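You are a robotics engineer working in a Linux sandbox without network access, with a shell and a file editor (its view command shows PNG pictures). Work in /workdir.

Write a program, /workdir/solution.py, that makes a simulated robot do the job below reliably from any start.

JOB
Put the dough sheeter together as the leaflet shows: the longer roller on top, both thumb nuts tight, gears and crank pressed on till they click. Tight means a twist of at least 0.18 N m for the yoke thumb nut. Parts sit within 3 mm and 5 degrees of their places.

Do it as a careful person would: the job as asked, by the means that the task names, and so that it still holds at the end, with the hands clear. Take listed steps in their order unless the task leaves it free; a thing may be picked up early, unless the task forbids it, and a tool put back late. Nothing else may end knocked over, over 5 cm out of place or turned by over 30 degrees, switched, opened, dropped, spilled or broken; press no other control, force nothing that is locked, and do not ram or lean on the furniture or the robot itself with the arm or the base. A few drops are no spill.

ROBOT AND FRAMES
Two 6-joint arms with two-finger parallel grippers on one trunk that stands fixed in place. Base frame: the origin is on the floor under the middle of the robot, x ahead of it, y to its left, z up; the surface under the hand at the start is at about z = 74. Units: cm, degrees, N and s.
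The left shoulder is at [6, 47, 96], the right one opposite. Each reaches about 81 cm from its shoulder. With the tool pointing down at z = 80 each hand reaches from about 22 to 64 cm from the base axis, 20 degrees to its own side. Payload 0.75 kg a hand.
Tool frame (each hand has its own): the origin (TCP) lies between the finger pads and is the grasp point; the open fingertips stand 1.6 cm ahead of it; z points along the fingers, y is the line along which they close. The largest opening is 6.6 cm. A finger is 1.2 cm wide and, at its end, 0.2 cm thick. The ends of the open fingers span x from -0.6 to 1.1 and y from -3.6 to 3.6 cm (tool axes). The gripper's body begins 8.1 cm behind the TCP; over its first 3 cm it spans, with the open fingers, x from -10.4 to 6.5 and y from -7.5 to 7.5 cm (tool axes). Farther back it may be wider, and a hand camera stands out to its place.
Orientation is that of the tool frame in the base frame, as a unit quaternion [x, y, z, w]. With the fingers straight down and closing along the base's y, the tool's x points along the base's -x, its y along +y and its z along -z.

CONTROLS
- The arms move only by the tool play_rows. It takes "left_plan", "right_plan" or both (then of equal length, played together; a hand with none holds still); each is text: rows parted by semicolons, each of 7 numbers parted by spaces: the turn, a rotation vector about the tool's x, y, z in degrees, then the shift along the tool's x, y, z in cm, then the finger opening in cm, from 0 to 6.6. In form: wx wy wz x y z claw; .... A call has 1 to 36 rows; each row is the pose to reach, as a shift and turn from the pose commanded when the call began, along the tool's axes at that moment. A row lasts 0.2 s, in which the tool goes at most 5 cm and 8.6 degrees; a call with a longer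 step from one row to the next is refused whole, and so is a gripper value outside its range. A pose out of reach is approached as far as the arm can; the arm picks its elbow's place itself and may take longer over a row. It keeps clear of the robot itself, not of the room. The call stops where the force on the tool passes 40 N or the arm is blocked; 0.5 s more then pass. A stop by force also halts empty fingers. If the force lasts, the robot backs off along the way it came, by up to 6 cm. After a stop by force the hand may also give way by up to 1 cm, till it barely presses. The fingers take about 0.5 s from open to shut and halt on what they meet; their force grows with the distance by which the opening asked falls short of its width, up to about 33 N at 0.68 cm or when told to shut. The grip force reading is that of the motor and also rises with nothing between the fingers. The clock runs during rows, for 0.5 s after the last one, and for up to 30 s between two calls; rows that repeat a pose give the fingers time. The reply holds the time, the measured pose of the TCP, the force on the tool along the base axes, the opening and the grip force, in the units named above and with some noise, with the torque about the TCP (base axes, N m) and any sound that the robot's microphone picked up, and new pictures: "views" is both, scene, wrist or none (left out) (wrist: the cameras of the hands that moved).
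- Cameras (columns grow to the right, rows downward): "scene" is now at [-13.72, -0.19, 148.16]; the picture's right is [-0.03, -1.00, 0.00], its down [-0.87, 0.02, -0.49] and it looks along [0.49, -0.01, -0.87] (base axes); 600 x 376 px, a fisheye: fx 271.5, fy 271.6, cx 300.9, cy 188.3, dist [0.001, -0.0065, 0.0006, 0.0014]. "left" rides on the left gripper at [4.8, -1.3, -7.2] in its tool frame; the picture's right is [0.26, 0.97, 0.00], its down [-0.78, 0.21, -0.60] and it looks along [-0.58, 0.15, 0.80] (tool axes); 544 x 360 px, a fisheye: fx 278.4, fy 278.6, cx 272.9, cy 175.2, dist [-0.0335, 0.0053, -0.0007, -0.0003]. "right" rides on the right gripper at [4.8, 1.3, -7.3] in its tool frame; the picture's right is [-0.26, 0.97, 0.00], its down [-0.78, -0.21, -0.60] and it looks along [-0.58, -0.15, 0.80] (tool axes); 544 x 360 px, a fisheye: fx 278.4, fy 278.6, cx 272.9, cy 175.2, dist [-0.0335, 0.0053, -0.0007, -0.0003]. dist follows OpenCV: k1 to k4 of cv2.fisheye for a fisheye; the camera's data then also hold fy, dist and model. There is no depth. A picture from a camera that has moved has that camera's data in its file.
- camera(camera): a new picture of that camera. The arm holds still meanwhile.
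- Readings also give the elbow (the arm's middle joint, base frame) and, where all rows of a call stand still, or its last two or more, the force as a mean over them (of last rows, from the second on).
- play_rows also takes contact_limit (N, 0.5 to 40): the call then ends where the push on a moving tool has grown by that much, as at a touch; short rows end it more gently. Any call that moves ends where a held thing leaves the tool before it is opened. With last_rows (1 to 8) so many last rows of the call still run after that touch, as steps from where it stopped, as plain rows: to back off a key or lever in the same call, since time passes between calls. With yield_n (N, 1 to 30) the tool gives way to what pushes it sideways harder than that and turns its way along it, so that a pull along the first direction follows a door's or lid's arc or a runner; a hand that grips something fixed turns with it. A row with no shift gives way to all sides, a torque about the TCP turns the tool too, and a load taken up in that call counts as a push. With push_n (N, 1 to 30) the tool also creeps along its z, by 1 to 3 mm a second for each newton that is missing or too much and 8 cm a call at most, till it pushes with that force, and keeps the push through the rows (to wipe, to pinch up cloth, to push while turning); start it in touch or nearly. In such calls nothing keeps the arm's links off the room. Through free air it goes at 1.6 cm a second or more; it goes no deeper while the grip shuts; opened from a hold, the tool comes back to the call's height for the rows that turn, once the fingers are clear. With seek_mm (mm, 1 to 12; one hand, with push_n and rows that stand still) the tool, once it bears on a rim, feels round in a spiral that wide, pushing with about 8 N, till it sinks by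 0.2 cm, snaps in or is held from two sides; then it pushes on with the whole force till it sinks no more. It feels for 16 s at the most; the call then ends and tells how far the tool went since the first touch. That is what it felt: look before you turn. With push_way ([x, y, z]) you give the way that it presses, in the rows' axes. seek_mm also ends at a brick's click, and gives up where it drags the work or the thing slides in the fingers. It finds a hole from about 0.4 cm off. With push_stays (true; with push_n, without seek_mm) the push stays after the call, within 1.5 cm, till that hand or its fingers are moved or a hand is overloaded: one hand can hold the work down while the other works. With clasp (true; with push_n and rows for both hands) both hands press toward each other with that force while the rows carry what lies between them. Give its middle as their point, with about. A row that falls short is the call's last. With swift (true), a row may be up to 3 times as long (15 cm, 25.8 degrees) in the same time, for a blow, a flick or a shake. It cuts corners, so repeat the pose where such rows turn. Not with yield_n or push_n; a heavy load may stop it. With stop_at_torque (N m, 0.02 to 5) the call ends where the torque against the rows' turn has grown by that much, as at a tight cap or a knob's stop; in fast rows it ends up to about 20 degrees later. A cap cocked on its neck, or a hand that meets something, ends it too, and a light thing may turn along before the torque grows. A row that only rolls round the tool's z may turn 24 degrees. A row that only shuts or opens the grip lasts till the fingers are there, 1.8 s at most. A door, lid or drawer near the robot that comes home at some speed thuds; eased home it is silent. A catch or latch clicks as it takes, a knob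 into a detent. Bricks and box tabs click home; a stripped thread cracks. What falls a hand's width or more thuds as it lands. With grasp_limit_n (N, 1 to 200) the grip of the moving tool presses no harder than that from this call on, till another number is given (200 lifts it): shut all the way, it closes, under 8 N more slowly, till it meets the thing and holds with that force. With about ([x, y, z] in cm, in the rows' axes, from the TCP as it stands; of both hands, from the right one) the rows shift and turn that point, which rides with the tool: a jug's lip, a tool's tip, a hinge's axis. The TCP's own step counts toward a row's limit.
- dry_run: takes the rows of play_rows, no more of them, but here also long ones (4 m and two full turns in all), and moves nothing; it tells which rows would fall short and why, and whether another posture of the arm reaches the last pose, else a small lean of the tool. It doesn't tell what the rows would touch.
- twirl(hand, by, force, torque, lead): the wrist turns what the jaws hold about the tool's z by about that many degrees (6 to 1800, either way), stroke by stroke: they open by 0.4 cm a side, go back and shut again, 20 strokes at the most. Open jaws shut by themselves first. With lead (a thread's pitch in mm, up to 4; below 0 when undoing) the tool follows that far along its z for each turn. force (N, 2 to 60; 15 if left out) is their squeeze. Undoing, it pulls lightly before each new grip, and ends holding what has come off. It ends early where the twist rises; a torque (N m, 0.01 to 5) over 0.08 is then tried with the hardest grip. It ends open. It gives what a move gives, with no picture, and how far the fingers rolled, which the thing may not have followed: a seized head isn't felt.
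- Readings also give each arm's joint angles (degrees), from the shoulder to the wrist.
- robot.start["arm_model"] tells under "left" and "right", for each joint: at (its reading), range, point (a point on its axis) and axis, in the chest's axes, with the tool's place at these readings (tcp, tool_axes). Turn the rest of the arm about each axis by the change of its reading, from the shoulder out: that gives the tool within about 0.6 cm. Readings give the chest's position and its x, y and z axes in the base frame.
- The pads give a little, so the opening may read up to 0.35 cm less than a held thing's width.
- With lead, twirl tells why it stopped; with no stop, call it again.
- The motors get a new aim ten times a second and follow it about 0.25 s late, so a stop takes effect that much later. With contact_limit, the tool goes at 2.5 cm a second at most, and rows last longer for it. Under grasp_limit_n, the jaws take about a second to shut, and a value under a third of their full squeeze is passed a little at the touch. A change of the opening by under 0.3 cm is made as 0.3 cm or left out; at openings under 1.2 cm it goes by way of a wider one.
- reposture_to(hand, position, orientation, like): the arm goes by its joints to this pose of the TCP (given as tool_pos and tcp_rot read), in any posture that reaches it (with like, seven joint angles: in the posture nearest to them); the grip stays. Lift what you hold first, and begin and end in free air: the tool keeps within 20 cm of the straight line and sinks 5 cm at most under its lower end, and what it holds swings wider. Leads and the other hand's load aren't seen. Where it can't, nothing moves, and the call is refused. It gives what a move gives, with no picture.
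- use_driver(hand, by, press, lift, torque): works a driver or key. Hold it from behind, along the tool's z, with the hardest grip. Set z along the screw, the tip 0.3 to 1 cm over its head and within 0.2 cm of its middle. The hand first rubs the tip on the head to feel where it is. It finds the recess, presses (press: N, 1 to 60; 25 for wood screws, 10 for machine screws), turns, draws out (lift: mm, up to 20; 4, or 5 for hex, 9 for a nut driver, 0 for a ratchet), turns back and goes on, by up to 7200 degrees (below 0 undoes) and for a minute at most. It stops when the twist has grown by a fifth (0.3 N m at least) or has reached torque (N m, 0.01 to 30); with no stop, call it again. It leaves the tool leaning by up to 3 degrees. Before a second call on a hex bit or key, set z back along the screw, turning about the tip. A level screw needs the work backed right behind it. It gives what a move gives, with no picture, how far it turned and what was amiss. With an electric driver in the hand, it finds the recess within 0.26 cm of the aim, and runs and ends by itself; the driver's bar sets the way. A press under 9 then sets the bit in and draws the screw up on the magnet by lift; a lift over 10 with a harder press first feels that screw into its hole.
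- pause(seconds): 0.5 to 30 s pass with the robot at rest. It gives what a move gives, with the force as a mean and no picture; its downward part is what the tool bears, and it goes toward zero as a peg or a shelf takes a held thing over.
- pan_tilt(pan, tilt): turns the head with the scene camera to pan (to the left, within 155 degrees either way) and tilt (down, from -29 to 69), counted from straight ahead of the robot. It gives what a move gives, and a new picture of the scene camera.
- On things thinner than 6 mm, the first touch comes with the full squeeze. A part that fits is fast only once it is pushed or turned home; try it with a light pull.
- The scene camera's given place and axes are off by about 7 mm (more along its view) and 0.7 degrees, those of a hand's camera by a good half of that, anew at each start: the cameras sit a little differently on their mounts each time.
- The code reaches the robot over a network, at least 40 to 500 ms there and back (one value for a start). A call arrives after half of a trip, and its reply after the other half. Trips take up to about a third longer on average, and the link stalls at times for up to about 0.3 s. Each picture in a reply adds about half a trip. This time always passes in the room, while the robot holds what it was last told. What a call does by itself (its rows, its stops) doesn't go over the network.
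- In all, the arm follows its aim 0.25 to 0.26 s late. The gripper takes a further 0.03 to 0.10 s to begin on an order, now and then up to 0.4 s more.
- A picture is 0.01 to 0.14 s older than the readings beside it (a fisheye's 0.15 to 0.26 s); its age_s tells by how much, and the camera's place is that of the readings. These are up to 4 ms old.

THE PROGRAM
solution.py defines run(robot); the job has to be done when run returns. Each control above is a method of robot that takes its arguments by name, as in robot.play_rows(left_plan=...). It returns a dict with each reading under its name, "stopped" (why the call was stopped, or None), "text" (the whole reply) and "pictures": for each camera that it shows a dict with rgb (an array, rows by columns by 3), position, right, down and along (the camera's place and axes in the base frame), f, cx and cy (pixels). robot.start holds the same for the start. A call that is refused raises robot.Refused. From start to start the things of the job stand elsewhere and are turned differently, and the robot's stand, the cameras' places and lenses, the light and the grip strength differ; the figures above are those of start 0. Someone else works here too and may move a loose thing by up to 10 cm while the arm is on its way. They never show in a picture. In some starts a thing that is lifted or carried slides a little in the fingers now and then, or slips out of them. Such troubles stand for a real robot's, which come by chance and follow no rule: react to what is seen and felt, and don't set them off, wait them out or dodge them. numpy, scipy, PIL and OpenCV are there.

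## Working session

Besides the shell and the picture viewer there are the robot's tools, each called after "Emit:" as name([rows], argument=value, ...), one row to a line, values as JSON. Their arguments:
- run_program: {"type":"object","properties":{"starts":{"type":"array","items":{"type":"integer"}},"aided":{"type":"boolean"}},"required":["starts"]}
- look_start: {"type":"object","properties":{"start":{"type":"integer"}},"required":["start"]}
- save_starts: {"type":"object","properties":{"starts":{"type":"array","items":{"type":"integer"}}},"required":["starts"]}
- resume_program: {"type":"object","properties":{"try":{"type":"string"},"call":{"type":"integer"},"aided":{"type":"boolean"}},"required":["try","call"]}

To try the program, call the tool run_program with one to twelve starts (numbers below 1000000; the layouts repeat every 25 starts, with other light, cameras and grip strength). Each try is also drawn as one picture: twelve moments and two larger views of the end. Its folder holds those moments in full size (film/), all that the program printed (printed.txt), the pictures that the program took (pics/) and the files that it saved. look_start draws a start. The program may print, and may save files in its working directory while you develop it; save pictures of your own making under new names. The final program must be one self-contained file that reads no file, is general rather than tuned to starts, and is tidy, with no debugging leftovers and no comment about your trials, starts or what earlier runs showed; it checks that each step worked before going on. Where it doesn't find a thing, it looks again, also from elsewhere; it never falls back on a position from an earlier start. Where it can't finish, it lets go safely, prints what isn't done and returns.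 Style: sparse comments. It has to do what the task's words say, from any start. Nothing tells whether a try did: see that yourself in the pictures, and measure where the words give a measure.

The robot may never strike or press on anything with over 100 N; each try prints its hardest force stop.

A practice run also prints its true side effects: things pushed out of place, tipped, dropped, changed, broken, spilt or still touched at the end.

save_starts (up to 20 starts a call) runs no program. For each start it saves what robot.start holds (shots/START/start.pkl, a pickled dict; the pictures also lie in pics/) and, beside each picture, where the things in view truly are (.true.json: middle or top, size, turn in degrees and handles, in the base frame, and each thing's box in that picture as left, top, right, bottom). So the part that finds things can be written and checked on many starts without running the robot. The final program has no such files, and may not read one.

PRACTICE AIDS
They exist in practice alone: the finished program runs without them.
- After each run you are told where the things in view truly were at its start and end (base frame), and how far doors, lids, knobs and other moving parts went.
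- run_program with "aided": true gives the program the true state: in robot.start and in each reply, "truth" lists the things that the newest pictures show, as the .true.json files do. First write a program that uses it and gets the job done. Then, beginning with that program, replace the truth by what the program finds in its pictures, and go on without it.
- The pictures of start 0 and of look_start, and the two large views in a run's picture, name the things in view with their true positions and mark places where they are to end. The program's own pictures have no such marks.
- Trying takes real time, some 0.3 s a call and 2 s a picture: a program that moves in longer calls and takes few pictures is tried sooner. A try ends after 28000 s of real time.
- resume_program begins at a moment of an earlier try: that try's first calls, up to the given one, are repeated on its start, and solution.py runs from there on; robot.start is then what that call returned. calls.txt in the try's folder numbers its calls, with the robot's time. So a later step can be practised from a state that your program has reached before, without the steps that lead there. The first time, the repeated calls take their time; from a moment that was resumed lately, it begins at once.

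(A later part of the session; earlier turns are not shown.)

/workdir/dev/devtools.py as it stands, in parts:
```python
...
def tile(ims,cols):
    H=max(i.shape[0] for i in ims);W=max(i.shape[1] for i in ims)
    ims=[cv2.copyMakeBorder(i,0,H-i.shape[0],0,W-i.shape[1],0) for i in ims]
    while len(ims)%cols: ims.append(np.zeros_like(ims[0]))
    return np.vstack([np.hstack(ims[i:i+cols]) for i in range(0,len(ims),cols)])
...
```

```bash
cd /workdir; cat src/72_plan.py src/80_handle.py src/82_nuts.py src/85_job.py
```

```text
# ---------------------------------------------------------------- choosing arm and grip

HOVER = 5.5
RELAY_COST = 12


def posture_cost(arm, q):
    room = slack(q - arm.offsets)
    return np.where(room > 1.2, (np.maximum(0, 10 - room) / 5) ** 2 + (np.maximum(0, 60 - q[..., 2]) / 15) ** 2, np.inf)


@dataclass(eq=False)
class Site:
    """Poses of a part that serve alike, each with a cost; at a seat also with the shift that takes the part clear."""
    poses: np.ndarray
    costs: np.ndarray
    seat: Seat = None
    outs: np.ndarray = None

    def exits(self, tools, i):
        """Tool poses from which to come and to which to go, the best first."""
        if self.seat:
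            return [shift(self.outs[i]) @ tools]
        back = -tools[..., :3, 2]
        return [shift(far * unit(back + up * Z)) @ tools for far, up in ((HOVER, 0.3), (HOVER, 0), (HOVER, 3), (2.5, 0))]


def table_site(kind, pose):
    return Site(pose @ kind.turns, np.zeros(len(kind.turns)))


def seat_site(seat, frame, turns=None):
    turns = next(t for t in (turns, seat.turns, seat.kind.turns) if t is not None)
    shorts = np.repeat(seat.shorts, len(turns))
    outs = -(seat.depth + 3 - shorts)[:, None] * (frame[:3, :3] @ seat.way)
    return Site(frame @ products(seat.short_by(seat.shorts), turns), 1.5 * shorts, seat, outs)


@dataclass
class Stance:
    """How an arm stands at a site: the part's pose, the tool's, and the tool's when it is clear."""
    cost: float = np.inf
    arm: Arm = None
    site: Site = None
    width: float = 0
    pose: np.ndarray = None
    tool: np.ndarray = None
    clear: np.ndarray = None


class Planner:
    """Chooses how to take one part to its seat: straight, or by laying it down and gripping it anew."""

    def __init__(self, place, part):
        self.place, self.part, self.kind = place, part, part.kind
        self.obstacles, self.standing = place.obstacles(but=[part]), place.obstacles(but=[part], table=False)
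        balls = hand_body(3.0).balls.reshape(-1, 4)
        self.hull = balls[ConvexHull(balls[:, :3]).vertices]

    def reach_costs(self, arm, site, grips):
        """For each pose of the site and each grip, by the joints and the table alone."""
        tools = site.poses[:, None] @ grips
        costs = np.full(tools.shape[:2], np.inf)
        above = (tools[..., 2, :3] @ self.hull[:, :3].T - self.hull[:, 3]).min(-1) + tools[..., 2, 3] > TABLE
        tools, i = tools[above], np.nonzero(above)[0]
        q, there = arm.chain.joints(tools), arm.chain.joints(site.exits(tools, i)[-1])
        costs[above] = site.costs[i] + np.where(np.abs(there - q).max(-1) < 50,
                                                np.maximum(posture_cost(arm, q), posture_cost(arm, there)), np.inf)
        return costs

    def stance(self, arm, site, grip):
        """The best pose of the site that leaves room for the hand."""
        costs = self.reach_costs(arm, site, grip.tools[None])[:, 0]
        body = hand_body(round(grip.widths + (0.5 if site.seat else SPARE), 1))
        order = [i for i in np.argsort(costs) if np.isfinite(costs[i])]
        tools = site.poses @ grip.tools
        best = Stance()
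        for i in itertools.compress(order, self.obstacles.hand_gap(body, tools[order], 0.2) > 0.1):
            for k, clear in enumerate(site.exits(tools[i], i)):
                if costs[i] + k >= best.cost:
                    break
                way = glide(tools[i], clear, 1.0)
                q = arm.chain.joints(way)
                if slack(q - arm.offsets).min() < 1 or self.obstacles.gap(arm.chain, body, q, 0.2).min() < 0.1:
                    continue
                cost = costs[i] + k
                if not site.seat:
                    swept = self.standing.nearest(carry(way[1:] @ inverse(grip.tools), self.kind.outline[::5]))
                    cost += 6 * (1 - self.standing.hand_gap(body, way, 1.0).min()) ** 2 + 15 * (swept.min() < 0)
                if cost < best.cost:
                    best = Stance(cost, arm, site, float(grip.widths), site.poses[i], tools[i], clear)
        return best

    def makeshift_grips(self, count):
        """Random grips, for a part that lies awkwardly."""
        rng, pose = self.place.rng, self.part.pose
        points = carry(pose, self.kind.outline[rng.integers(len(self.kind.outline), size=(count, 2))].mean(1))
        points[:, 2] = rng.uniform(TABLE + 0.2, np.maximum(points[:, 2], TABLE + 0.6))
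        tools = (shift(points) @ spin(Z, rng.uniform(0, 360, count)) @ spin(X, 180 + rng.normal(0, 12, count))
                 @ spin(Y, rng.uniform(-70, 60, count)) @ shift(-TIP))
        site, found = Site(pose[None], np.zeros(1)), NO_GRIPS
        for some in np.array_split(inverse(pose) @ tools, count // 4000):
            for arm in self.place.arms:
                grips = self.kind.makeshift_grips(some[np.isfinite(self.reach_costs(arm, site, some)[0])][:400])
                grips = grips[grips.gaps(self.obstacles, pose, SPARE, 0.2) > 0.1]
                found += grips[grips.gaps(self.kind.solid, EYE, SPARE, 0.1) > 0.05]
            if len(found) > 300:
                break
        return found[np.argsort(found.costs)[:120]]

    def relay_sites(self, count):
        """Free places on the table, mostly where both arms reach."""
        rng, kind, n = self.place.rng, self.kind, 60 * count
        spots = np.c_[rng.uniform([23, -45], [60, 45], (n, 2)), np.full(n, TABLE)]
        far = np.max([norm(spots - arm.chain.base[:3, 3], axis=1) for arm in self.place.arms], 0)
        spots = spots[(rng.random(n) < np.where(far < 66, 1, 0.08)) & self.place.seen_clear(spots)]
        rests = np.array(kind.rests)[np.maximum(0, rng.integers(-2, len(kind.rests), len(spots)))]
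        poses = shift(spots) @ spin(Z, rng.uniform(0, 360, len(spots))) @ rests
        points = kind.outline[::len(kind.outline) // 30]
        free = (T for T in poses if self.standing.nearest(carry(T, points)).min() > 3)
        return [table_site(kind, T) for T in itertools.islice(free, count)]

    def search(self, sites, grips, holder=None):
        """The cheapest chain of grips from the first site to the last: its cost and its first two stances.

        With a holder, the part is in that arm's hand, by the last of the grips.
        """
        arms = self.place.arms
        holds = list(itertools.product(arms, range(len(grips))))
        costs = np.array([np.concatenate([self.reach_costs(arm, site, grips.tools).min(0) for arm in arms]) for site in sites])
        fees = np.array([RELAY_COST + 0.03 * norm((site.poses[0] - sites[-1].poses[0])[:3, 3]) for site in sites[:-1]] + [0])
        costs[-1, np.tile(grips.costs, len(arms)) >= MAKESHIFT] = np.inf
        stances = {}
        if holder:
            hold = holds.index((holder, len(grips) - 1))
            costs[:, np.arange(len(holds)) % len(grips) == len(grips) - 1] += np.where(np.array(arms) == holder, 0, np.inf)
            costs[0] = np.where(np.arange(len(holds)) == hold, 0, np.inf)
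            stances[0, hold] = None
        for _ in range(1500):
            ahead = np.r_[np.full(len(sites) - 1, np.inf), 0]
            for _ in range(4):
                onward = (costs + (ahead + fees)[:, None])[1:]
                totals = costs + np.tile(grips.costs, len(arms)) + onward.min(0)
                ahead[:-1] = totals[:-1].min(1)
            if not np.isfinite(ahead[0]):
                break
            chain, at = [], 0
            while at != len(sites) - 1 and len(chain) < 8:
                hold = totals[at].argmin()
                chain += [(at, hold), (1 + onward[:, hold].argmin(), hold)]
                at = chain[-1][0]
            unchecked = [link for link in chain[:1] + chain[:0:-1] if link not in stances]
            if not unchecked:
                return ahead[0], stances[chain[0]], stances[chain[1]]
            for at, hold in unchecked:
                arm, k = holds[hold]
                stances[at, hold] = self.stance(arm, sites[at], grips[k])
                costs[at, hold] = stances[at, hold].cost
                if stances[at, hold].pose is None:
                    break
        return np.inf, None, None

    def fetch(self, seat):
        """The cost of bringing the part from the table to the seat, and how to take it up."""
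        start, goal, grips = table_site(self.kind, self.part.pose), seat_site(seat, self.place.frame), self.kind.grips
        best = self.search([start, goal], grips)
        for relays, samples, good in ((60, 12000, RELAY_COST), (120, 120000, 1e3)):
            if best[0] > good:
                found = self.search([start, *self.relay_sites(relays), goal], grips + self.makeshift_grips(samples))
                best = min(best, found, key=lambda plan: plan[0])
        return best

    def onward(self, arm, seat, firm=True):
        """Where to take the part that an arm holds: to its seat, or to a place on the table."""
        held = Grips(inverse(self.part.grasp)[None], arm.width, 0 if firm else MAKESHIFT)
        goal = seat_site(seat, self.place.frame)
        stance = self.stance(arm, goal, held[0]) if firm else Stance()
        for relays in (80, 240):
            if stance.cost > 2 * RELAY_COST:
                found = self.search([goal, *self.relay_sites(relays), goal], self.kind.grips + held, arm)
                stance = found[2] or stance
                if found[2]:
                    break
        return stance


# ---------------------------------------------------------------- taking, laying down, putting in

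class Handling(Workplace):
    def refind(self, part, view):
        fit = fit_edges([view], part.kind.shape, part.pose, [.5, .5, .04, .2, .2, 4], shift(part.centre), self.scenery([part]), (7, 5, 3, 2))
        say('  refit', carry(fit.pose, part.kind.shape.centre) - part.centre, untwist(fit.pose @ inverse(part.pose))[3:], 'q', fit.quality)  # dbg
        part.pose = fit.pose
        dbg('hover', view, [(part.kind.shape, part.pose)], part.centre)  # dbg
        return True

    def widest(self, part, way, width):
        """The widest opening, up to a generous one, with which the hand passes along a way."""
        obstacles = self.obstacles(but=[part])
        spares = [s for s in (2.4, 1.8, 1.2) if width + s <= OPEN]
        return width + next((s for s in spares if obstacles.hand_gap(hand_body(round(width + s, 1)), way, 0.3).min() > 0.12), SPARE)

    def take(self, part, stance):
        arm, before = stance.arm, part.pose
        self.park(self.other(arm))
        arm.opening = self.widest(part, glide(stance.clear, stance.tool, 1.0), stance.width)
        self.move(arm, arm.chain.joints(stance.clear), rest=2)
        self.refind(part, arm.look())
        tool, clear = part.pose @ inverse(before) @ np.array([stance.tool, stance.clear])
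        arm.slide(tool, pace=1.2, contact_limit=20)
        arm.settle(tool, [0.15, 0.15, 0.1, 2, 2, 2], tries=3)
        say('  at part', err(arm, tool), 'open', arm.opening)  # dbg
        arm.grip(0)
        say('  width', arm.width, 'of', stance.width, 'z', arm.tool[:3, 2], arm.reading('wrist_force'))  # dbg
        centring = shift(-carry(inverse(arm.tool) @ tool, TIP)[1] * Y)
        part.grasp, self.held[arm], arm.load = centring @ inverse(arm.tool) @ part.pose, part, part.kind.weight
        arm.slide(clear, rest=2)
        say('  lifted', arm.width, arm.reading('wrist_force'), err(arm, clear))  # dbg
        self.check_hold(arm, arm.look())

    def check_hold(self, arm, view):
        """Whether the held part has slid in the fingers; its grasp is brought up to date."""
        part, tips = self.held[arm], arm.tool @ shift(TIP)
        shape, expected, others = part.kind.shape, arm.tool @ part.grasp, self.scenery()
        if arm.width < 0.2:
            raise Setback(f'the {part.kind.name} is not in the fingers')
        firm = fit_edges([view], shape, expected, [0.05, 0.03, 0.02, 0.3, 0.3, 0.6], tips, others, (4, 3, 2))
        moves = tips @ twist(lattice(np.arange(-0.8, 0.81, 0.1), [0], np.arange(-0.3, 1.01, 0.1), [0], np.arange(-42, 43, 6), [0])) @ inverse(tips)
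        loose = max((fit_edges([view], shape, T, [0.15, 0.04, 0.15, 1, 5, 1], tips, others, (4, 3, 2))
                     for T in [expected] + rank_moves(view, shape, expected, moves, others)), key=lambda fit: fit.quality)
        slid = loose.quality > 1.2 * firm.quality
        say('  hold', 'SLID' if slid else '', untwist(inverse(tips) @ firm.pose @ inverse(expected) @ tips), 'q', firm.quality, '| loose', untwist(inverse(tips) @ loose.pose @ inverse(expected) @ tips), loose.quality)  # dbg
        part.pose = (loose if slid else firm).pose
        part.grasp = inverse(arm.tool) @ part.pose
        dbg('hold', view, [(shape, part.pose)], carry(tips, np.zeros(3)), 120)  # dbg
        return slid

    def let_go(self, arm, clear, spare):
        part = self.held.pop(arm)
        part.pose, arm.load = arm.tool @ part.grasp, 0.0
        arm.grip(arm.width + spare + 0.1)
        arm.slide(clear, pace=1.2, rest=2)

    def lay(self, stance):
        arm = stance.arm
        part = self.held[arm]
        self.move(arm, arm.chain.joints(stance.clear))
        arm.slide(shift(0.4 * Z) @ stance.tool, pace=1.2)
        arm.slide(shift(-0.15 * Z) @ stance.tool, pace=0.3)
        say('  laid', err(arm, stance.tool), arm.reading('wrist_force'))  # dbg
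        self.let_go(arm, stance.clear, self.widest(part, glide(stance.clear, stance.tool, 1.0), stance.width) - stance.width)
        part.pose = stance.pose
        self.refind(part, arm.look())

    def frame_near(self, view, seat):
        """The frame's pose as this picture has it, which makes up for what the calibration leaves."""
        about = self.frame @ shift(seat.short_by(seat.catches[0].distance)[:3, 3])
        others = [(part.kind.shape, part.pose) for part in self.parts if part.seat or part in self.held.values()]
        fit = fit_edges([view], self.frame_shape, self.frame, [0.1, 0.1, 0.03, 0.15, 0.15, 0.2], about, others, (4, 3, 2))
        say('  frame', untwist(inverse(about) @ fit.pose @ inverse(self.frame) @ about), 'q', fit.quality, fit.support)  # dbg
        return fit.pose if fit.quality > 0.45 else self.frame


class Approach:
    """A held part on its way into a seat. Distances count back from the seat, twists are in the frame's axes."""

    def __init__(self, arm, part, stance, frame, nominal):
        self.arm, self.part, self.seat, self.frame = arm, part, stance.site.seat, frame
        planned, centre = inverse(nominal) @ stance.pose, part.kind.shape.centre
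        self.short = (carry(self.seat.pose, centre) - carry(planned, centre)) @ self.seat.way
        self.home = shift(self.short * self.seat.way) @ planned
        self.origin = self.seat.pose[:3, 3]

    def tool(self, distance, sway=np.zeros(6)):
        return (self.frame @ shift(self.origin - distance * self.seat.way) @ twist(sway) @ shift(-self.origin)
                @ self.home @ inverse(self.part.grasp))

    @property
    def offset(self):
        """How the part stands off its seat, as a twist."""
        return untwist(shift(-self.origin) @ inverse(self.frame) @ self.arm.tool @ self.part.grasp @ inverse(self.home) @ shift(self.origin))

    @property
    def left(self):
        return -self.offset[:3] @ self.seat.way

    def line_up(self, distance):
        along = np.abs(self.seat.way)
        self.arm.slide(self.tool(distance), pace=1.2)
        self.arm.settle(self.tool(distance), np.r_[0.08 + 0.17 * along, 1 - 0.2 * along], self.frame[:3, :3],
                        carry(self.part.grasp @ inverse(self.home), self.origin), tries=3)
        say('  lined up', self.offset)  # dbg

    def feel_past(self, catch, press=0.65, sink=0.3):
        """Presses on, and sways ever wider until the part has sunk past the catch."""
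        lean = catch.lean + np.zeros(6)
        if self.left > catch.distance + 0.8:
            self.arm.slide(self.tool(catch.distance + 0.3, lean), pace=0.8)
        self.arm.slide(self.tool(catch.distance - press, lean), pace=0.35)
        for radius in (0.1, 0.18, 0.26, 0.34, 0.22, None):
            say('  feel', catch.distance, 'left', self.left, self.offset, self.arm.reading('wrist_force'))  # dbg
            if self.left < catch.distance - sink:
                return
            if radius is None:
                raise Setback(f'the {self.seat.name} does not go in')
            t = np.radians(np.arange(0, 361, 30))
            sways = lean + radius * np.c_[np.cos(t), np.sin(t), np.sin(2 * t)] @ catch.sways
            self.arm.follow(self.arm.chain.joints(self.tool(catch.distance - press, sways)), pace=0.14)

    def press_home(self):
        """Pushes straight and ever harder until the part snaps on."""
        arm, way, trim = self.arm, self.frame[:3, :3] @ self.seat.way, np.zeros(3)
        arm.sounds.clear()
        arm.slide(self.tool(0.05), pace=0.5)
        try:
            for force in (9, 16, 22, 27, 31, 34, 36.5, 38):
                if arm.heard('snap', 'click'):
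                    break
                felt = arm.push(force * way + trim, carry(self.frame, self.origin))
                say('  press', force, felt, self.offset, arm.sounds)  # dbg
                trim += np.clip(0.5 * (force * way - felt), -2, 2)
        except Stopped:
            pass
        arm.play([arm.slack_aim()])
        return arm.heard('snap', 'click')


def err(arm, goal, pt=TIP): return np.r_[carry(arm.tool, pt) - carry(goal, pt), untwist(arm.tool @ inverse(goal))[3:]]  # dbg


# ---------------------------------------------------------------- turning a nut

NUT_OPENING = 4.2
THREAD, PITCH = 0.6, 0.1
TIGHT = 0.28
STROKE_STEP = 4


def best_stroke(place, nut, home):
    """The arm that turns the nut fastest, and its tool poses round the stud, clockwise from above.

    The fingertips stay well above the yoke, since the arm sinks a little as it turns.
    """
    obstacles, body = place.obstacles(but=[nut]), hand_body(NUT_OPENING)
    strokes = []
    for arm, tilt in itertools.product(place.arms, TILTS):
        tools = home @ spin(Z, -np.arange(0, 720, STROKE_STEP)) @ grip_poses(0.55 * Z, X, -Z, np.array([tilt]), 0.3)
        q, above = arm.chain.joints(tools), arm.chain.joints(shift(3 * Z) @ tools)
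        good = np.maximum(posture_cost(arm, q), posture_cost(arm, above)) < 5
        good[1:] &= np.abs(np.diff(q, axis=0)).max(1) < 4 * STROKE_STEP
        good[good] = obstacles.gap(arm.chain, body, q[good], 0.3) > 0.15 if good.any() else []
        runs = [list(run) for ok, run in itertools.groupby(range(len(good)), good.__getitem__) if ok]
        run = max(runs, key=len, default=[])[:81 if tilt == 0 else 36]
        if len(run) > 10:
            seconds = 5 + 2 * travel(q[run][1:], q[run][:-1]).sum()
            strokes.append((seconds / len(run), arm, tools[run]))
    if not strokes:
        raise Setback('no hand can turn the thumb nut')
    return min(strokes, key=lambda stroke: stroke[0])[1:]


class Turning:
    """A hand at a nut. Angles count along its stroke."""

    def __init__(self, arm, lowest):
        self.arm, self.lowest, self.tools = arm, lowest, lowest
        self.angles = STROKE_STEP * np.arange(len(lowest))

    def angle(self):
        middle = len(self.tools) // 2
        return self.angles[middle] - untwist(self.arm.tool @ inverse(self.tools[middle]))[5]

    def sweep(self, angle, speed, **options):
        """Turns at speed degrees a row. Tells whether something resisted."""
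        steps = np.linspace(self.angle(), angle, int(abs(angle - self.angle()) / STROKE_STEP) + 2)[1:]
        path = np.column_stack([np.interp(steps, self.angles, q) for q in self.arm.chain.joints(self.tools).T])
        try:
            self.arm.follow(path, speed / 2.1, **options)
        except Stopped as stop:
            say('  ', stop)  # dbg
            return True
        return False

    def grip(self, height):
        arm = self.arm
        self.tools = shift(0.7 * np.clip(height, 0, THREAD) * Z) @ self.lowest
        if norm((arm.tool - self.tools[0])[:3, 3]) > 0.8:
            arm.slide(self.tools[0], pace=1.2)
        arm.settle(self.tools[0], [0.16, 0.16, 0.14, 1.2, 1.2, 8], tries=3)
        say('  at', err(arm, self.tools[0]))  # dbg
        arm.grip(0)

    def release(self):
        """Opens and goes back; fingers that have slipped off the nut rise first."""
        arm = self.arm
        if arm.width < 2.2:
            arm.slide(shift(1.5 * Z) @ arm.tool)
            self.tools = shift(1.5 * Z) @ self.lowest
        arm.grip(NUT_OPENING)
        if self.sweep(0, 8, stop_at_torque=0.2):
            arm.slide(shift(1.5 * Z) @ arm.tool)

    def run_down(self, height):
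        """One stroke. Returns how far it turned, and whether the nut resisted."""
        self.grip(height)
        resisted = self.arm.width > 2.2 and self.sweep(self.angles[-1], 6.5, stop_at_torque=0.12)
        turned = self.angle()
        say('  turned', turned, self.arm.width, self.arm.reading('ft_torque'), self.arm.reading('wrist_force'), err(self.arm, self.tools[0])[:3], self.arm.reply['t'])  # dbg
        self.release()
        return turned, resisted

    def twist_home(self):
        """Turns on in small steps, and tells whether the nut took the full twist."""
        self.grip(0)
        twists = []
        for angle in np.arange(6, 37, 6):
            if self.arm.width < 2.2 or self.sweep(angle, 2) or min(twists[-2:], default=0) > TIGHT:
                break
            twists.append(self.arm.reading('ft_torque')[2])
            say('  twist', angle, self.angle(), self.arm.reading('ft_torque'), self.arm.reading('wrist_force'), self.arm.width)  # dbg
        self.release()
        return max(twists, default=0) > TIGHT


# ---------------------------------------------------------------- the job

class Assembly(Handling):
    def bring(self, seat):
        """Ends with a part for the seat in a hand, just before the seat."""
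        for _ in range(5):
            if not self.held:
                plans = [(Planner(self, part).fetch(seat), part) for part in self.parts if part.kind is seat.kind and not part.seat]
                (cost, first, second), part = min(plans, key=lambda plan: plan[0][0])
                say(seat.name, 'cost', cost, first.arm.hand, 'direct' if second.site.seat else 'relay', 't', first.arm.reply['t'], 'call', self.robot.n)  # dbg
                self.take(part, first)
            (arm, part), = self.held.items()
            stance = Planner(self, part).onward(arm, seat)
            if not stance.site.seat:
                self.lay(stance)
                continue
            self.move(arm, arm.chain.joints(stance.clear), rest=2)
            view = arm.look()
            if not self.check_hold(arm, view):
                return Approach(arm, part, stance, self.frame_near(view, seat), self.frame)
        raise Setback(f'the {seat.name} could not be brought to the frame')

    def lower_in(self, approach):
        arm, part, seat = approach.arm, approach.part, approach.seat
        say('  short', approach.short, 'z', arm.tool[:3, 2])  # dbg
        approach.line_up(seat.catches[0].distance + 0.4)
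        for catch in seat.catches:
            approach.feel_past(catch)
        if seat.way[1]:
            say('snap', approach.press_home())
        else:
            arm.slide(approach.tool(approach.short if approach.short > 0.1 else -0.25), pace=0.7)
        say('  down', approach.left, approach.offset, arm.reading('wrist_force'))  # dbg
        self.let_go(arm, approach.tool(seat.depth + 2), 0.5)
        part.pose, part.seat = self.frame @ approach.home, seat
        view = arm.look()
        fit = fit_edges([view], part.kind.shape, part.pose, [.1, .1, .3, 1, 1, 8], part.pose, self.scenery([part]), (6, 4, 3, 2))
        say('  seated', untwist(inverse(part.pose) @ fit.pose), fit.quality)  # dbg
        if 'gear' in seat.name:
            part.pose = part.pose @ spin(Z, untwist(inverse(part.pose) @ fit.pose)[5])
        dbg('seated', view, [(part.kind.shape, part.pose, (255, 0, 255), self.scenery([part]))], part.centre, 90)  # dbg

    def nut_height(self, nut, arm):
        """How far the nut stands above its seat."""
        view, home = arm.look(), self.frame @ nut.seat.pose
        fit = fit_edges([view], nut.kind.shape, nut.pose, [0.03, 0.03, 0.5, 0.5, 0.5, 0], None, self.scenery([nut]), (6, 4, 3, 2))
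        dbg('nut', view, [(nut.kind.shape, fit.pose)], nut.centre, 100)  # dbg
        height = carry(fit.pose, nut.kind.shape.centre)[2] - carry(home, nut.kind.shape.centre)[2]
        say('  nut', height, fit.quality)  # dbg
        return height

    def tighten(self, nut):
        home = self.frame @ nut.seat.pose
        turning = Turning(*best_stroke(self, nut, home))
        arm, above = turning.arm, shift(3 * Z) @ turning.tools[0]
        say('tighten', arm.hand, above[:3, 2], turning.angles[-1])  # dbg
        self.park(self.other(arm))
        arm.opening = NUT_OPENING
        self.move(arm, arm.chain.joints(above), rest=2)
        height, tight = self.nut_height(nut, arm), False
        for _ in range(int(4 + 8 * 360 / turning.angles[-1])):
            turned, resisted = turning.run_down(height)
            height -= PITCH * turned / 360
            nut.pose = shift(max(height, 0) * Z) @ home
            tight = resisted and height < 0.3 and turning.twist_home()
            if tight:
                break
        arm.slide(above, rest=2)
        return tight and self.nut_height(nut, arm) < 0.3
```

```bash
cd /workdir; cat dev/devtools.py dev/exp.py dev/build.py dev/show.py dev/p1.py dev/c1.py; echo ------; cat solution.py; ls runs; ls tmp | head -80
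```

```text
"""Development helpers: logging proxy, checkpoints, drawing."""
import pickle,os,sys,time,json
from lib import *
import lib
np.set_printoptions(suppress=True,precision=2,linewidth=200)
def which(): return int(os.getcwd().split('start')[-1].split('_')[0])
class Proxy:
    """Counts calls and logs replies."""
    def __init__(s,robot,n=0):
        s.robot=robot;s.start=robot.start;s.Refused=robot.Refused;s.n=n;s.verbose=False;s.truth={}
    def __getattr__(s,name):
        if name.startswith('__'): raise AttributeError(name)
        f=getattr(s.robot,name)
        def g(**k):
            s.n+=1;r=f(**k)
            with open('replies.txt','a') as o: o.write(f'--- {s.n} {name} { {a:(b if len(str(b))<150 else str(b)[:60]+" ... "+str(b)[-80:]) for a,b in k.items()} }\n{r.get("text")}\n')
            return r
        return g
    def __getstate__(s): return dict(n=s.n,verbose=s.verbose)
    def __setstate__(s,d): s.__dict__.update(d)
def save(w,name):
    pickle.dump(w,open(f'ck_{name}.pkl','wb'))
    print(f'== checkpoint {name} after call {w.robot.n}')
def restore(path,robot):
    w=pickle.load(open(path,'rb'));p=w.robot
    if robot is not None: p.robot=robot;p.start=robot.start;p.Refused=robot.Refused
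    return w
def draw(view,items,sc=3,at=None,half=70,rot=True,gamma=0.7,size=None):
    im=(255*(view.rgb[...,::-1]/255.)**gamma).astype(np.uint8)
    if at is not None:
        c=view.pixels(np.asarray(at,float));sc=(size or 420)/(2*half);o=c-half;W=H=size or 420
    else: o=np.zeros(2);W,H=int(view.size[0]*sc),int(view.size[1]*sc)
    im=cv2.warpAffine(im,np.array([[sc,0,-o[0]*sc],[0,sc,-o[1]*sc]]),(W,H),flags=cv2.INTER_CUBIC)
    for it in items:
        sh,T=it[:2];col=it[2] if len(it)>2 else (255,0,255)
        for u in (view.edges(sh,T,it[3] if len(it)>3 else ())[1]-o)*sc: cv2.circle(im,(int(u[0]*8),int(u[1]*8)),7,col,-1,cv2.LINE_AA,3)
    return im[::-1,::-1].copy() if rot else im
def tile(ims,cols):
    H=max(i.shape[0] for i in ims);W=max(i.shape[1] for i in ims)
    ims=[cv2.copyMakeBorder(i,0,H-i.shape[0],0,W-i.shape[1],0) for i in ims]
    while len(ims)%cols: ims.append(np.zeros_like(ims[0]))
    return np.vstack([np.hstack(ims[i:i+cols]) for i in range(0,len(ims),cols)])
def truth(s):
    return pickle.load(open('/workdir/tmp/layouts.pkl','rb'))[s%25][1]
def pick_truth(s,name): return [shift([*x['centre'][:2],74])@spin(Z,x['yaw']) for x in truth(s) if name in x['name']]
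NAMES={'brass bottom bearing':'bottom bearing','white middle bearing':'middle bearing','black top bearing':'top bearing','lower sheeter roller':'lower roller','upper sheeter roller':'upper roller','green sheeter yoke':'yoke','yoke thumb nut':'thumb nut','white sheeter gear':'white gear','red sheeter gear':'red gear','sheeter crank':'crank','roller rest':'roller rest'}
def true_parts(things,K):
    out=[];rest=[t for t in things if t['name']=='roller rest']
    for t in things:
        if t['name'] not in NAMES: continue
        k=K[NAMES[t['name']]];c=np.array(t['centre']);B=shift([*c[:2],74])@spin(Z,t['yaw'])
        if 'roller' in k.name and 'rest' not in k.name:
            T=shift(c)@spin(Z,wrapped(t['yaw'],180))@spin(X,90)@shift(-k.shape.centre)
        elif k.name=='roller rest': T=B@spin(Z,90)
        elif k.name=='white gear': T=B@spin(Z,18)
        else: T=B@k.rests[0]
        out.append(Part(k,T))
    if not rest:
        r=[p for p in out if p.kind.name.endswith('roller')]
        if len(r)==2: out.append(Part(K['roller rest'],shift([*(r[0].pose[:2,3]+r[1].pose[:2,3])/2,74])@rigid(r[0].pose[:3,:3])@spin(X,-90)))
    return out
from devtools import *
n_dbg=[0]
def dbg(name,view,items,at,half=80):
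    n_dbg[0]+=1;cv2.imwrite(f'dbg_{n_dbg[0]:03d}_{name}.png',draw(view,items,at=at,half=half,size=380))
lib.dbg=dbg
def setup(robot,s=0):
    w=restore(f'/workdir/runs/011_start{s}/ck_cal.pkl',robot);w.__class__=Assembly
    w.kinds=make_kinds();w.seats=make_seats(w.kinds);w.parts=true_parts(truth(s),w.kinds)
    for p in w.parts: p.pose=shift([-.2,.1,0])@p.pose
    w.leaflet=[crate((26,50),(-32,32),(0,27)).at(w.frame)]
    return w
def resume(path,robot):
    w=restore('/workdir/runs/'+path,robot);K=make_kinds();S=make_seats(K)
    for p in w.parts:
        p.kind=K[p.kind.name];p.seat=p.seat and [s for s in S if s.name==p.seat.name][0]
    w.kinds,w.seats=K,S
    for a in w.arms: a.lost=getattr(a,'lost',False);a.sounds=[]
    if 'start0' in path: w.leaflet=[crate((-9,10),(-21.5,21.5),(0,27)).at(shift([75.4,3.5,74])@spin(Z,4))]
    return w
def extra(arm): return arm.reply['text'].split('head pan')[1].split('\n')[1:]
import glob,sys
src=''.join(open(f).read() for f in sorted(glob.glob('/workdir/src/*.py')))
open('/workdir/dev/lib.py','w').write(src+'''
def say(*a): print(*[np.round(x,2) if isinstance(x,(float,np.floating)) else x for x in a],flush=True)
def dbg(*a,**k): pass
''')
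if 'final' in sys.argv:
    src=''.join(l for l in src.splitlines(True) if not l.rstrip().endswith('# dbg'))
    open('/workdir/solution.py','w').write(src)
print(len(src.splitlines()),'lines')
import sys,glob,cv2
from devtools import tile
fs=sorted(glob.glob(f'/workdir/runs/{sys.argv[1]}*/dbg_*.png'))
if len(sys.argv)>2: fs=eval('fs['+sys.argv[2]+']')
ims=[]
for f in fs:
    im=cv2.imread(f);cv2.putText(im,f.split('dbg_')[1][:-4],(4,16),0,.55,(255,255,0),2);ims.append(im)
sc=min(1,(1900/min(len(ims),5))/ims[0].shape[1])
cv2.imwrite('/workdir/tmp/a.png',cv2.resize(tile(ims,min(5,len(ims))),None,fx=sc,fy=sc,interpolation=cv2.INTER_AREA))
from devtools import *
K=make_kinds();seats=make_seats(K)
LY=pickle.load(open('/workdir/tmp/layouts.pkl','rb'))
w=restore('/workdir/runs/011_start0/ck_cal.pkl',None)
for s in eval(sys.argv[1]):
    F=LY[s][0];w.calibration.frame=F;w.parts=true_parts(LY[s][1],K);w.leaflet=[crate((31,50),(-32,32),(0,27)).at(F)]
    line=[];t=time.time()
    for seat in seats:
        c=[p for p in w.parts if p.kind is seat.kind and p.seat is None]
        if not c:
            w.parts.append(Part(seat.kind,F@seat.pose,seat=seat));line.append('--');continue
        p=max(c,key=lambda p:p.centre[1]) if 'left' in seat.name else c[0]
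        t1=time.time()
        cost,a,b=Planner(w,p).fetch(seat);arm=a and a.arm;site=b and b.site
        line.append('NONE' if arm is None else f"{arm.hand[0]}{'' if site.seat else '*'}{cost:.0f}"+(f'({time.time()-t1:.0f}s)' if time.time()-t1>3 else ''))
        p.pose=F@seat.pose;p.seat=seat
    print(s,F[:2,3].round(),' '.join(line),round(time.time()-t),flush=True)
from exp import *
K=make_kinds();out={}
def sil(v,shape,T):
    m=np.zeros(v.rgb.shape[:2],np.uint8)
    for s in shape.solids: cv2.fillConvexPoly(m,cv2.convexHull((v.pixels(carry(T,s))*8).astype(np.int32)),1,8,3)
    return m
for s,f in ((0,'011_start0/views.pkl'),(8,'011_start8/views.pkl'),(0,'013_start0/shots.pkl')):
    V=pickle.load(open('/workdir/runs/'+f,'rb'));print(type(V),len(V),type(V[0]) if isinstance(V,list) else V.keys())
------
import sys; sys.path.insert(0,'/workdir/dev')
from exp import *
def run(robot):
    w=resume('024_start0/ck_gear.pkl',robot)
    a=w.approach;a.seat=w.seats[12];del w.approach
    w.lower_in(a);save(w,'s12')
    phi=untwist(inverse(w.frame@a.seat.pose)@a.part.pose)[5];say('phi',phi)
    w.seats[13].turns=spin(Z,18-phi)@turns_about(Z,36)
    for k in (13,14):
        a=w.bring(w.seats[k]);say('y',a.arm.tool[:3,1]);w.lower_in(a);save(w,f's{k}')
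    w.park(a.arm);w.robot.pause(seconds=3)
002_start1
004_start0
005_start0
006_start0
007_start3
008_start0
008_start13
008_start8
009_start0
010_start0
011_start0
011_start8
012_start0
013_start0
014_start0
015_start0
016_start0
017_start0
018_start0
019_start0
020_start0
021_start0
022_start0
023_start0
024_start0
025_start0
026_start0
a.png
an1.txt
an1_0.pkl
an1_13.pkl
an1_8.pkl
b.png
ba0.pkl
cal.pkl
fg0.pkl
fg1.pkl
fg3.pkl
fr1.pkl
layouts.pkl
m.png
o1.txt
o2.txt
ov.py
ov.txt
ov0.png
ov1.png
ov2.png
parts0.pkl
```

View /workdir/start0/pics/000_scene.png

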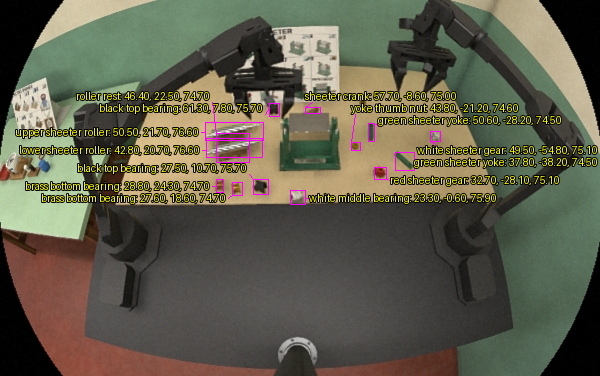

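```bash
cd /workdir; ls runs/026_start0 runs/026_start0/film; cat runs/026_start0/printed.txt | tail -50; ls pics shots shots/0 shots/0/pics
```

```text
runs/026_start0:
calls.txt
ck_s12.pkl
ck_s13.pkl
ck_s14.pkl
dbg_001_seated.png
dbg_002_hover.png
dbg_003_hold.png
dbg_004_hold.png
dbg_005_seated.png
dbg_006_hover.png
dbg_007_hold.png
dbg_008_hold.png
dbg_009_hold.png
dbg_010_hold.png
dbg_011_seated.png
film
film.png
pics
printed.txt
replies.txt
solution.py

runs/026_start0/film:
00_1275s.png
01_1275s.png
02_1275s.png
03_1350s.png
04_1350s.png
05_1350s.png
06_1350s.png
07_1350s.png
08_1350s.png
09_1399s.png
10_1399s.png
11_1399s.png
  feel 2.0 left 1.47 [ 0.01 -1.47 -0.09 -0.05  0.25 -0.06] [-1.5 -1.1  1.8]
  press 9 [-0.83  8.47  1.29] [-0.02 -0.06 -0.05 -0.07  0.07  0.05] []
  press 16 [-0.31 17.73  0.92] [-0.01 -0.02 -0.02  0.01 -0.16  0.07] []
  press 22 [-1.5  21.14  1.85] [-0.06  0.1  -0.01  0.   -0.2   0.13] ['snap']
snap True
  down 0.0 [-0.05 -0.   -0.03 -0.04 -0.22  0.08] [ 1.1  0.1 -2.6]
  seated [ 0.02  0.09  0.14 -0.39 -0.01  0.27] 0.69
== checkpoint s12 after call 508
phi 144.27
red gear cost 0.0 right direct t 1291.5 call 508
  refit [-0.12  0.01 -0.01] [-0.03 -0.03  0.06] q 0.69
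  at part [-0.02 -0.09  0.01 -0.27  0.02 -0.06] open 4.46
  width 1.97 of 2.06 z [ 0. -0. -1.] [ 1.5  0.7 -0.1]
  lifted 1.97 [-1.   0.  -2.5] [ 0.08  0.01 -0.01  0.36  0.03  0.15]
  hold  [ 0.04 -0.   -0.01 -0.1  -0.04  0.06] q 0.66 | loose [ 0.08  0.01 -0.06 -0.02 -1.6  -0.09] 0.66
  hold  [ 0.02 -0.   -0.01 -0.12  0.09  0.14] q 0.63 | loose [ 0.05  0.01 -0.11 -0.35  0.51  0.12] 0.64
  frame [-0.01 -0.   -0.04 -0.1  -0.15  0.01] q 0.71 56.47
y [-0.59  0.   -0.81]
  short -0.0 z [0. 1. 0.]
  lined up [-0.04 -3.96  0.01  0.24  0.26  0.07]
  feel 3.5 left 2.93 [ 0.02 -2.93  0.07  0.23  0.35 -0.06] [-1.7 -0.5  2.6]
  feel 0.95 left 0.36 [ 0.01 -0.36  0.13  0.36  0.18  0.03] [-1.5 -1.3  1.9]
  press 9 [-1.76  6.79  1.4 ] [-0.08  0.07  0.03  0.36 -0.04  0.21] []
  press 16 [-0.44 16.61  0.26] [-0.07  0.14  0.07  0.42 -0.38  0.19] []
  press 22 [ 0.06 23.06  1.05] [-0.08  0.27  0.09  0.46 -0.44  0.22] ['snap']
snap True
  down -0.15 [-0.05  0.15  0.11  0.43 -0.48  0.12] [ 0.7 -2.3 -1.3]
  seated [ 0.04  0.02  0.2  -0.19  0.09  0.77] 0.66
== checkpoint s13 after call 531
crank cost 38.4 right relay t 1340.4 call 531
  refit [-0.07 -0.19  0.  ] [ 0.01  0.02 -0.95] q 0.71
  at part [ 0.11  0.04  0.09  0.39 -0.12 -0.01] open 2.7
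  width 1.73 of 2.0 z [ 0.33  0.23 -0.92] [ 0.3 -0.4  2.3]
  lifted 1.73 [ 7.2  4.6 -3.5] [ 0.05 -0.01 -0.3   0.22  0.18 -0.05]
  hold SLID [ 0.05  0.01  0.   -0.   -0.04  0.04] q 0.2 | loose [ 0.48  0.03  0.72  0.38 -3.72  3.68] 0.5
  hold SLID [-0.05 -0.    0.01 -0.18  0.11  0.81] q 0.49 | loose [-0.17 -0.01 -0.27 -0.54  3.08  3.1 ] 0.59
  hold SLID [-0.01 -0.01  0.   -0.04  0.1   0.24] q 0.6 | loose [-0.07 -0.03 -0.38 -1.29  0.3   1.15] 0.75
  hold  [-0.   -0.   -0.   -0.1   0.04  0.08] q 0.75 | loose [ 0.   -0.   -0.01 -0.44  0.26  0.15] 0.75
  frame [ 0.  0.  0.  0. -0.  0.] q 0 0
y [ 0.92 -0.03  0.4 ]
  short -0.0 z [ 0.4  -0.   -0.92]
  lined up [ 0.01 -1.68 -0.02 -0.08  0.08 -0.1 ]
  feel 1.3 left 0.86 [ 0.14 -0.86 -0.03 -0.35  0.14 -0.15] [-2.3 -3.  -0.3]
  press 9 [-1.28  8.33 -0.33] [ 0.16 -0.02  0.12 -0.24 -0.16  0.64] []
  press 16 [-2.67 12.56 -0.44] [ 0.2   0.37  0.26  0.32 -0.56  0.88] []
  press 22 [-2.51 22.11  0.77] [ 0.41  0.74  0.48  1.17 -0.86  0.25] []
snap False
  down -0.46 [ 0.34  0.46  0.51  0.87 -0.43  0.42] [-4.8 -5.  -2.4]
  seated [ 0.05 -0.01  0.01 -0.04  0.39  3.92] 0.15
== checkpoint s14 after call 557
pics:

shots:
0
1
10
11
12
13
14
15
16
17
18
19
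2
20
21
22
23
24
3
4
5
6
7
8
9

shots/0:
pics
start.pkl

shots/0/pics:
000_left.json
000_left.png
000_left.true.json
000_right.json
000_right.png
000_right.true.json
000_scene.json
000_scene.png
000_scene.true.json
```

```bash
cd /workdir/dev; python show.py 026 '-6:'; cat /workdir/shots/0/pics/000_scene.true.json | head -60
```

```text
{"time_s": 0.0, "things": [{"name": "brass bottom bearing", "centre": [28.8, 24.3, 74.7], "size": [2.3, 3.6, 1.4], "yaw": 95.0, "tilt": 0, "foot_top_z": [74.0, 75.4], "box": [216, 179, 223, 192]}, {"name": "brass bottom bearing", "centre": [27.6, 18.6, 74.7], "size": [2.3, 3.6, 1.4], "yaw": 106.0, "tilt": 0, "foot_top_z": [74.0, 75.4], "box": [232, 182, 242, 195]}, {"name": "white middle bearing", "centre": [52.1, 2.7, 75.9], "size": [2.3, 3.6, 3.7], "yaw": 28.0, "tilt": 0, "foot_top_z": [74.0, 77.7]}, {"name": "white middle bearing", "centre": [23.3, -0.6, 75.9], "size": [2.3, 3.6, 3.7], "yaw": 21.0, "tilt": 0, "foot_top_z": [74.0, 77.7], "box": [290, 190, 305, 204]}, {"name": "black top bearing", "centre": [27.5, 10.7, 75.7], "size": [2.3, 3.6, 3.4], "yaw": 163.0, "tilt": 0, "foot_top_z": [74.0, 77.4], "box": [253, 179, 268, 194]}, {"name": "black top bearing", "centre": [61.3, 7.8, 75.7], "size": [2.3, 3.6, 3.4], "yaw": -173.0, "tilt": 0, "foot_top_z": [74.0, 77.4], "box": [269, 103, 279, 116]}, {"name": "lower sheeter roller", "centre": [42.8, 20.7, 76.6], "size": [3.6, 3.6, 19.5], "yaw": 13.0, "tilt": 90, "foot_top_z": [74.7, 78.5], "box": [206, 138, 262, 157]}, {"name": "upper sheeter roller", "centre": [50.5, 21.7, 76.6], "size": [3.6, 3.6, 21.0], "yaw": -167.0, "tilt": 90, "foot_top_z": [74.7, 78.5], "box": [205, 122, 263, 140]}, {"name": "green sheeter yoke", "centre": [50.6, -28.2, 74.5], "size": [1.8, 8.0, 1.0], "yaw": -100.0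, "tilt": 0, "foot_top_z": [74.0, 75.0], "box": [368, 123, 374, 141]}, {"name": "green sheeter yoke", "centre": [37.8, -38.2, 74.5], "size": [1.8, 8.0, 1.0], "yaw": -52.0, "tilt": 0, "foot_top_z": [74.0, 75.0], "box": [395, 152, 414, 170]}, {"name": "yoke thumb nut", "centre": [66.1, -27.7, 74.6], "size": [2.6, 2.5, 1.2], "yaw": -149.0, "tilt": 0, "foot_top_z": [74.0, 75.2]}, {"name": "yoke thumb nut", "centre": [43.8, -21.2, 74.6], "size": [2.6, 2.5, 1.2], "yaw": 88.0, "tilt": 0, "foot_top_z": [74.0, 75.2], "box": [351, 142, 360, 150]}, {"name": "white sheeter gear", "centre": [49.5, -54.8, 75.1], "size": [4.2, 4.4, 2.2], "yaw": -161.0, "tilt": 0, "foot_top_z": [74.0, 76.2], "box": [430, 131, 440, 141]}, {"name": "red sheeter gear", "centre": [32.7, -28.1, 75.1], "size": [4.4, 4.2, 2.2], "yaw": 70.0, "tilt": 0, "foot_top_z": [74.0, 76.2], "box": [374, 167, 386, 179]}, {"name": "sheeter crank", "centre": [57.7, -8.6, 75.0], "size": [8.1, 2.1, 6.0], "yaw": 36.0, "tilt": 90, "foot_top_z": [73.9, 76.1], "box": [305, 107, 320, 113]}, {"name": "roller rest", "centre": [46.4, 22.5, 74.7], "size": [10.0, 14.0, 1.5], "yaw": -77.0, "tilt": 0, "foot_top_z": [74.0, 75.5], "box": [216, 133, 249, 162]}]}
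```

View /workdir/tmp/a.png

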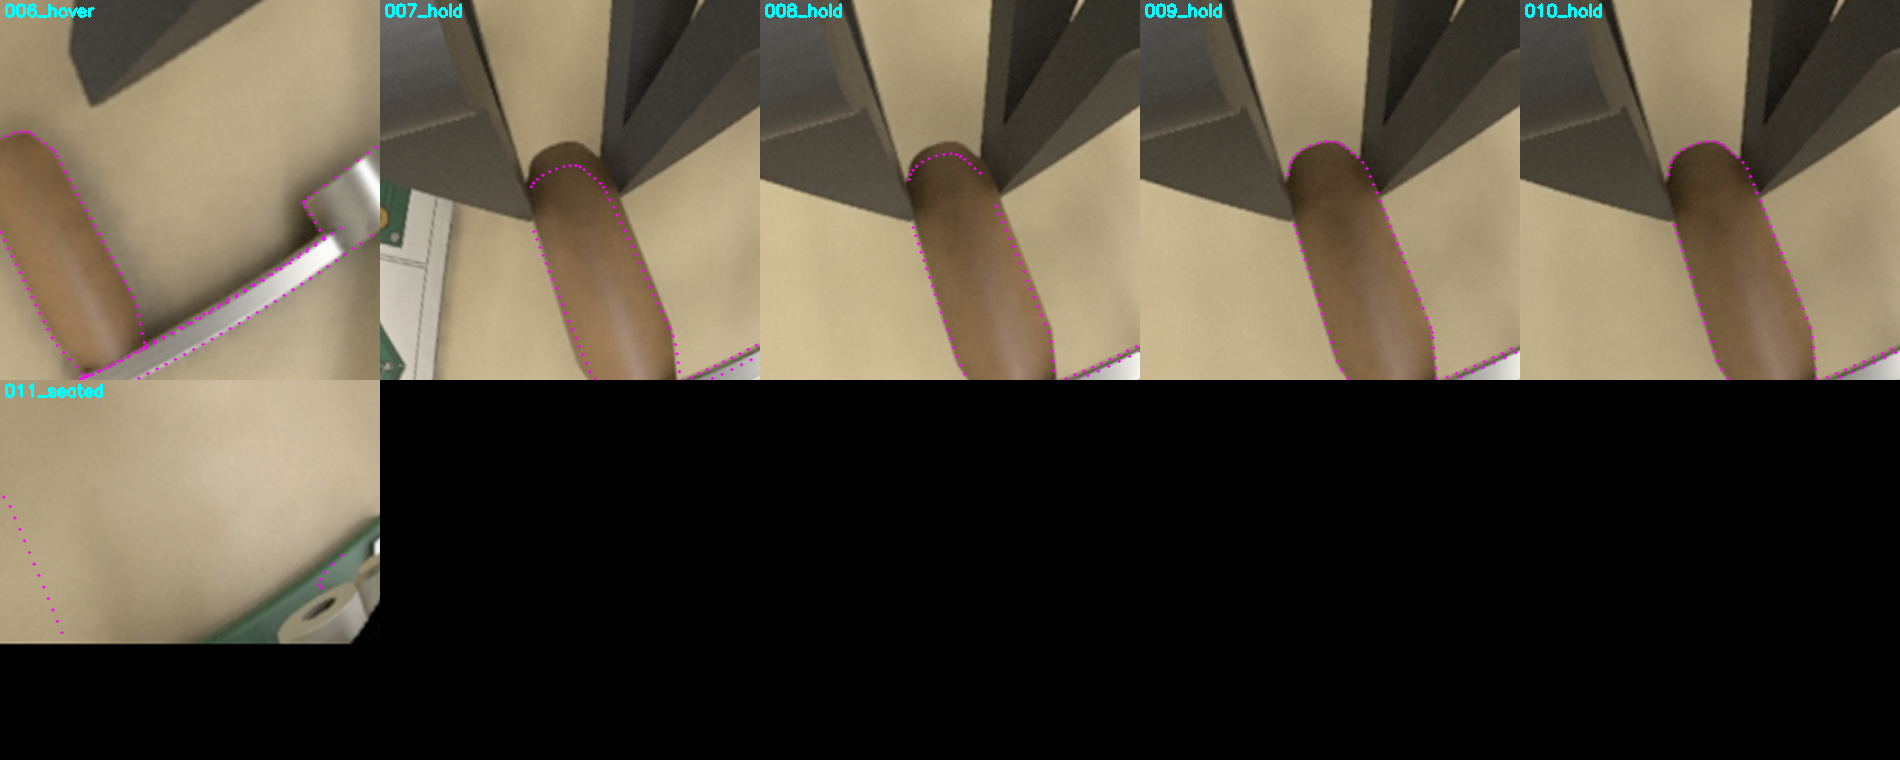

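```bash
cd /workdir/dev; cat > c1.py <<'E'
from exp import *
def load():
    out=[]
    for s in (0,8):
        head,V=pickle.load(open(f'/workdir/runs/011_start{s}/views.pkl','rb'))
        out+=[(s,'head',head)]+[(s,h,v) for h in V for r,v in V[h]]
    return out
if __name__=='__main__':
    A=load();print(len(A),[a[1] for a in A])
    cv2.imwrite('../tmp/a.png',tile([a[2].rgb[...,::-1] for a in (A[0],A[1],A[4],A[9],A[12],A[15],A[17],A[20],A[25])],3))
E
python c1.py
```

```text
30 ['head', 'left', 'left', 'left', 'left', 'left', 'left', 'left', 'right', 'right', 'right', 'right', 'right', 'right', 'right', 'head', 'left', 'left', 'left', 'left', 'left', 'left', 'left', 'right', 'right', 'right', 'right', 'right', 'right', 'right']
```

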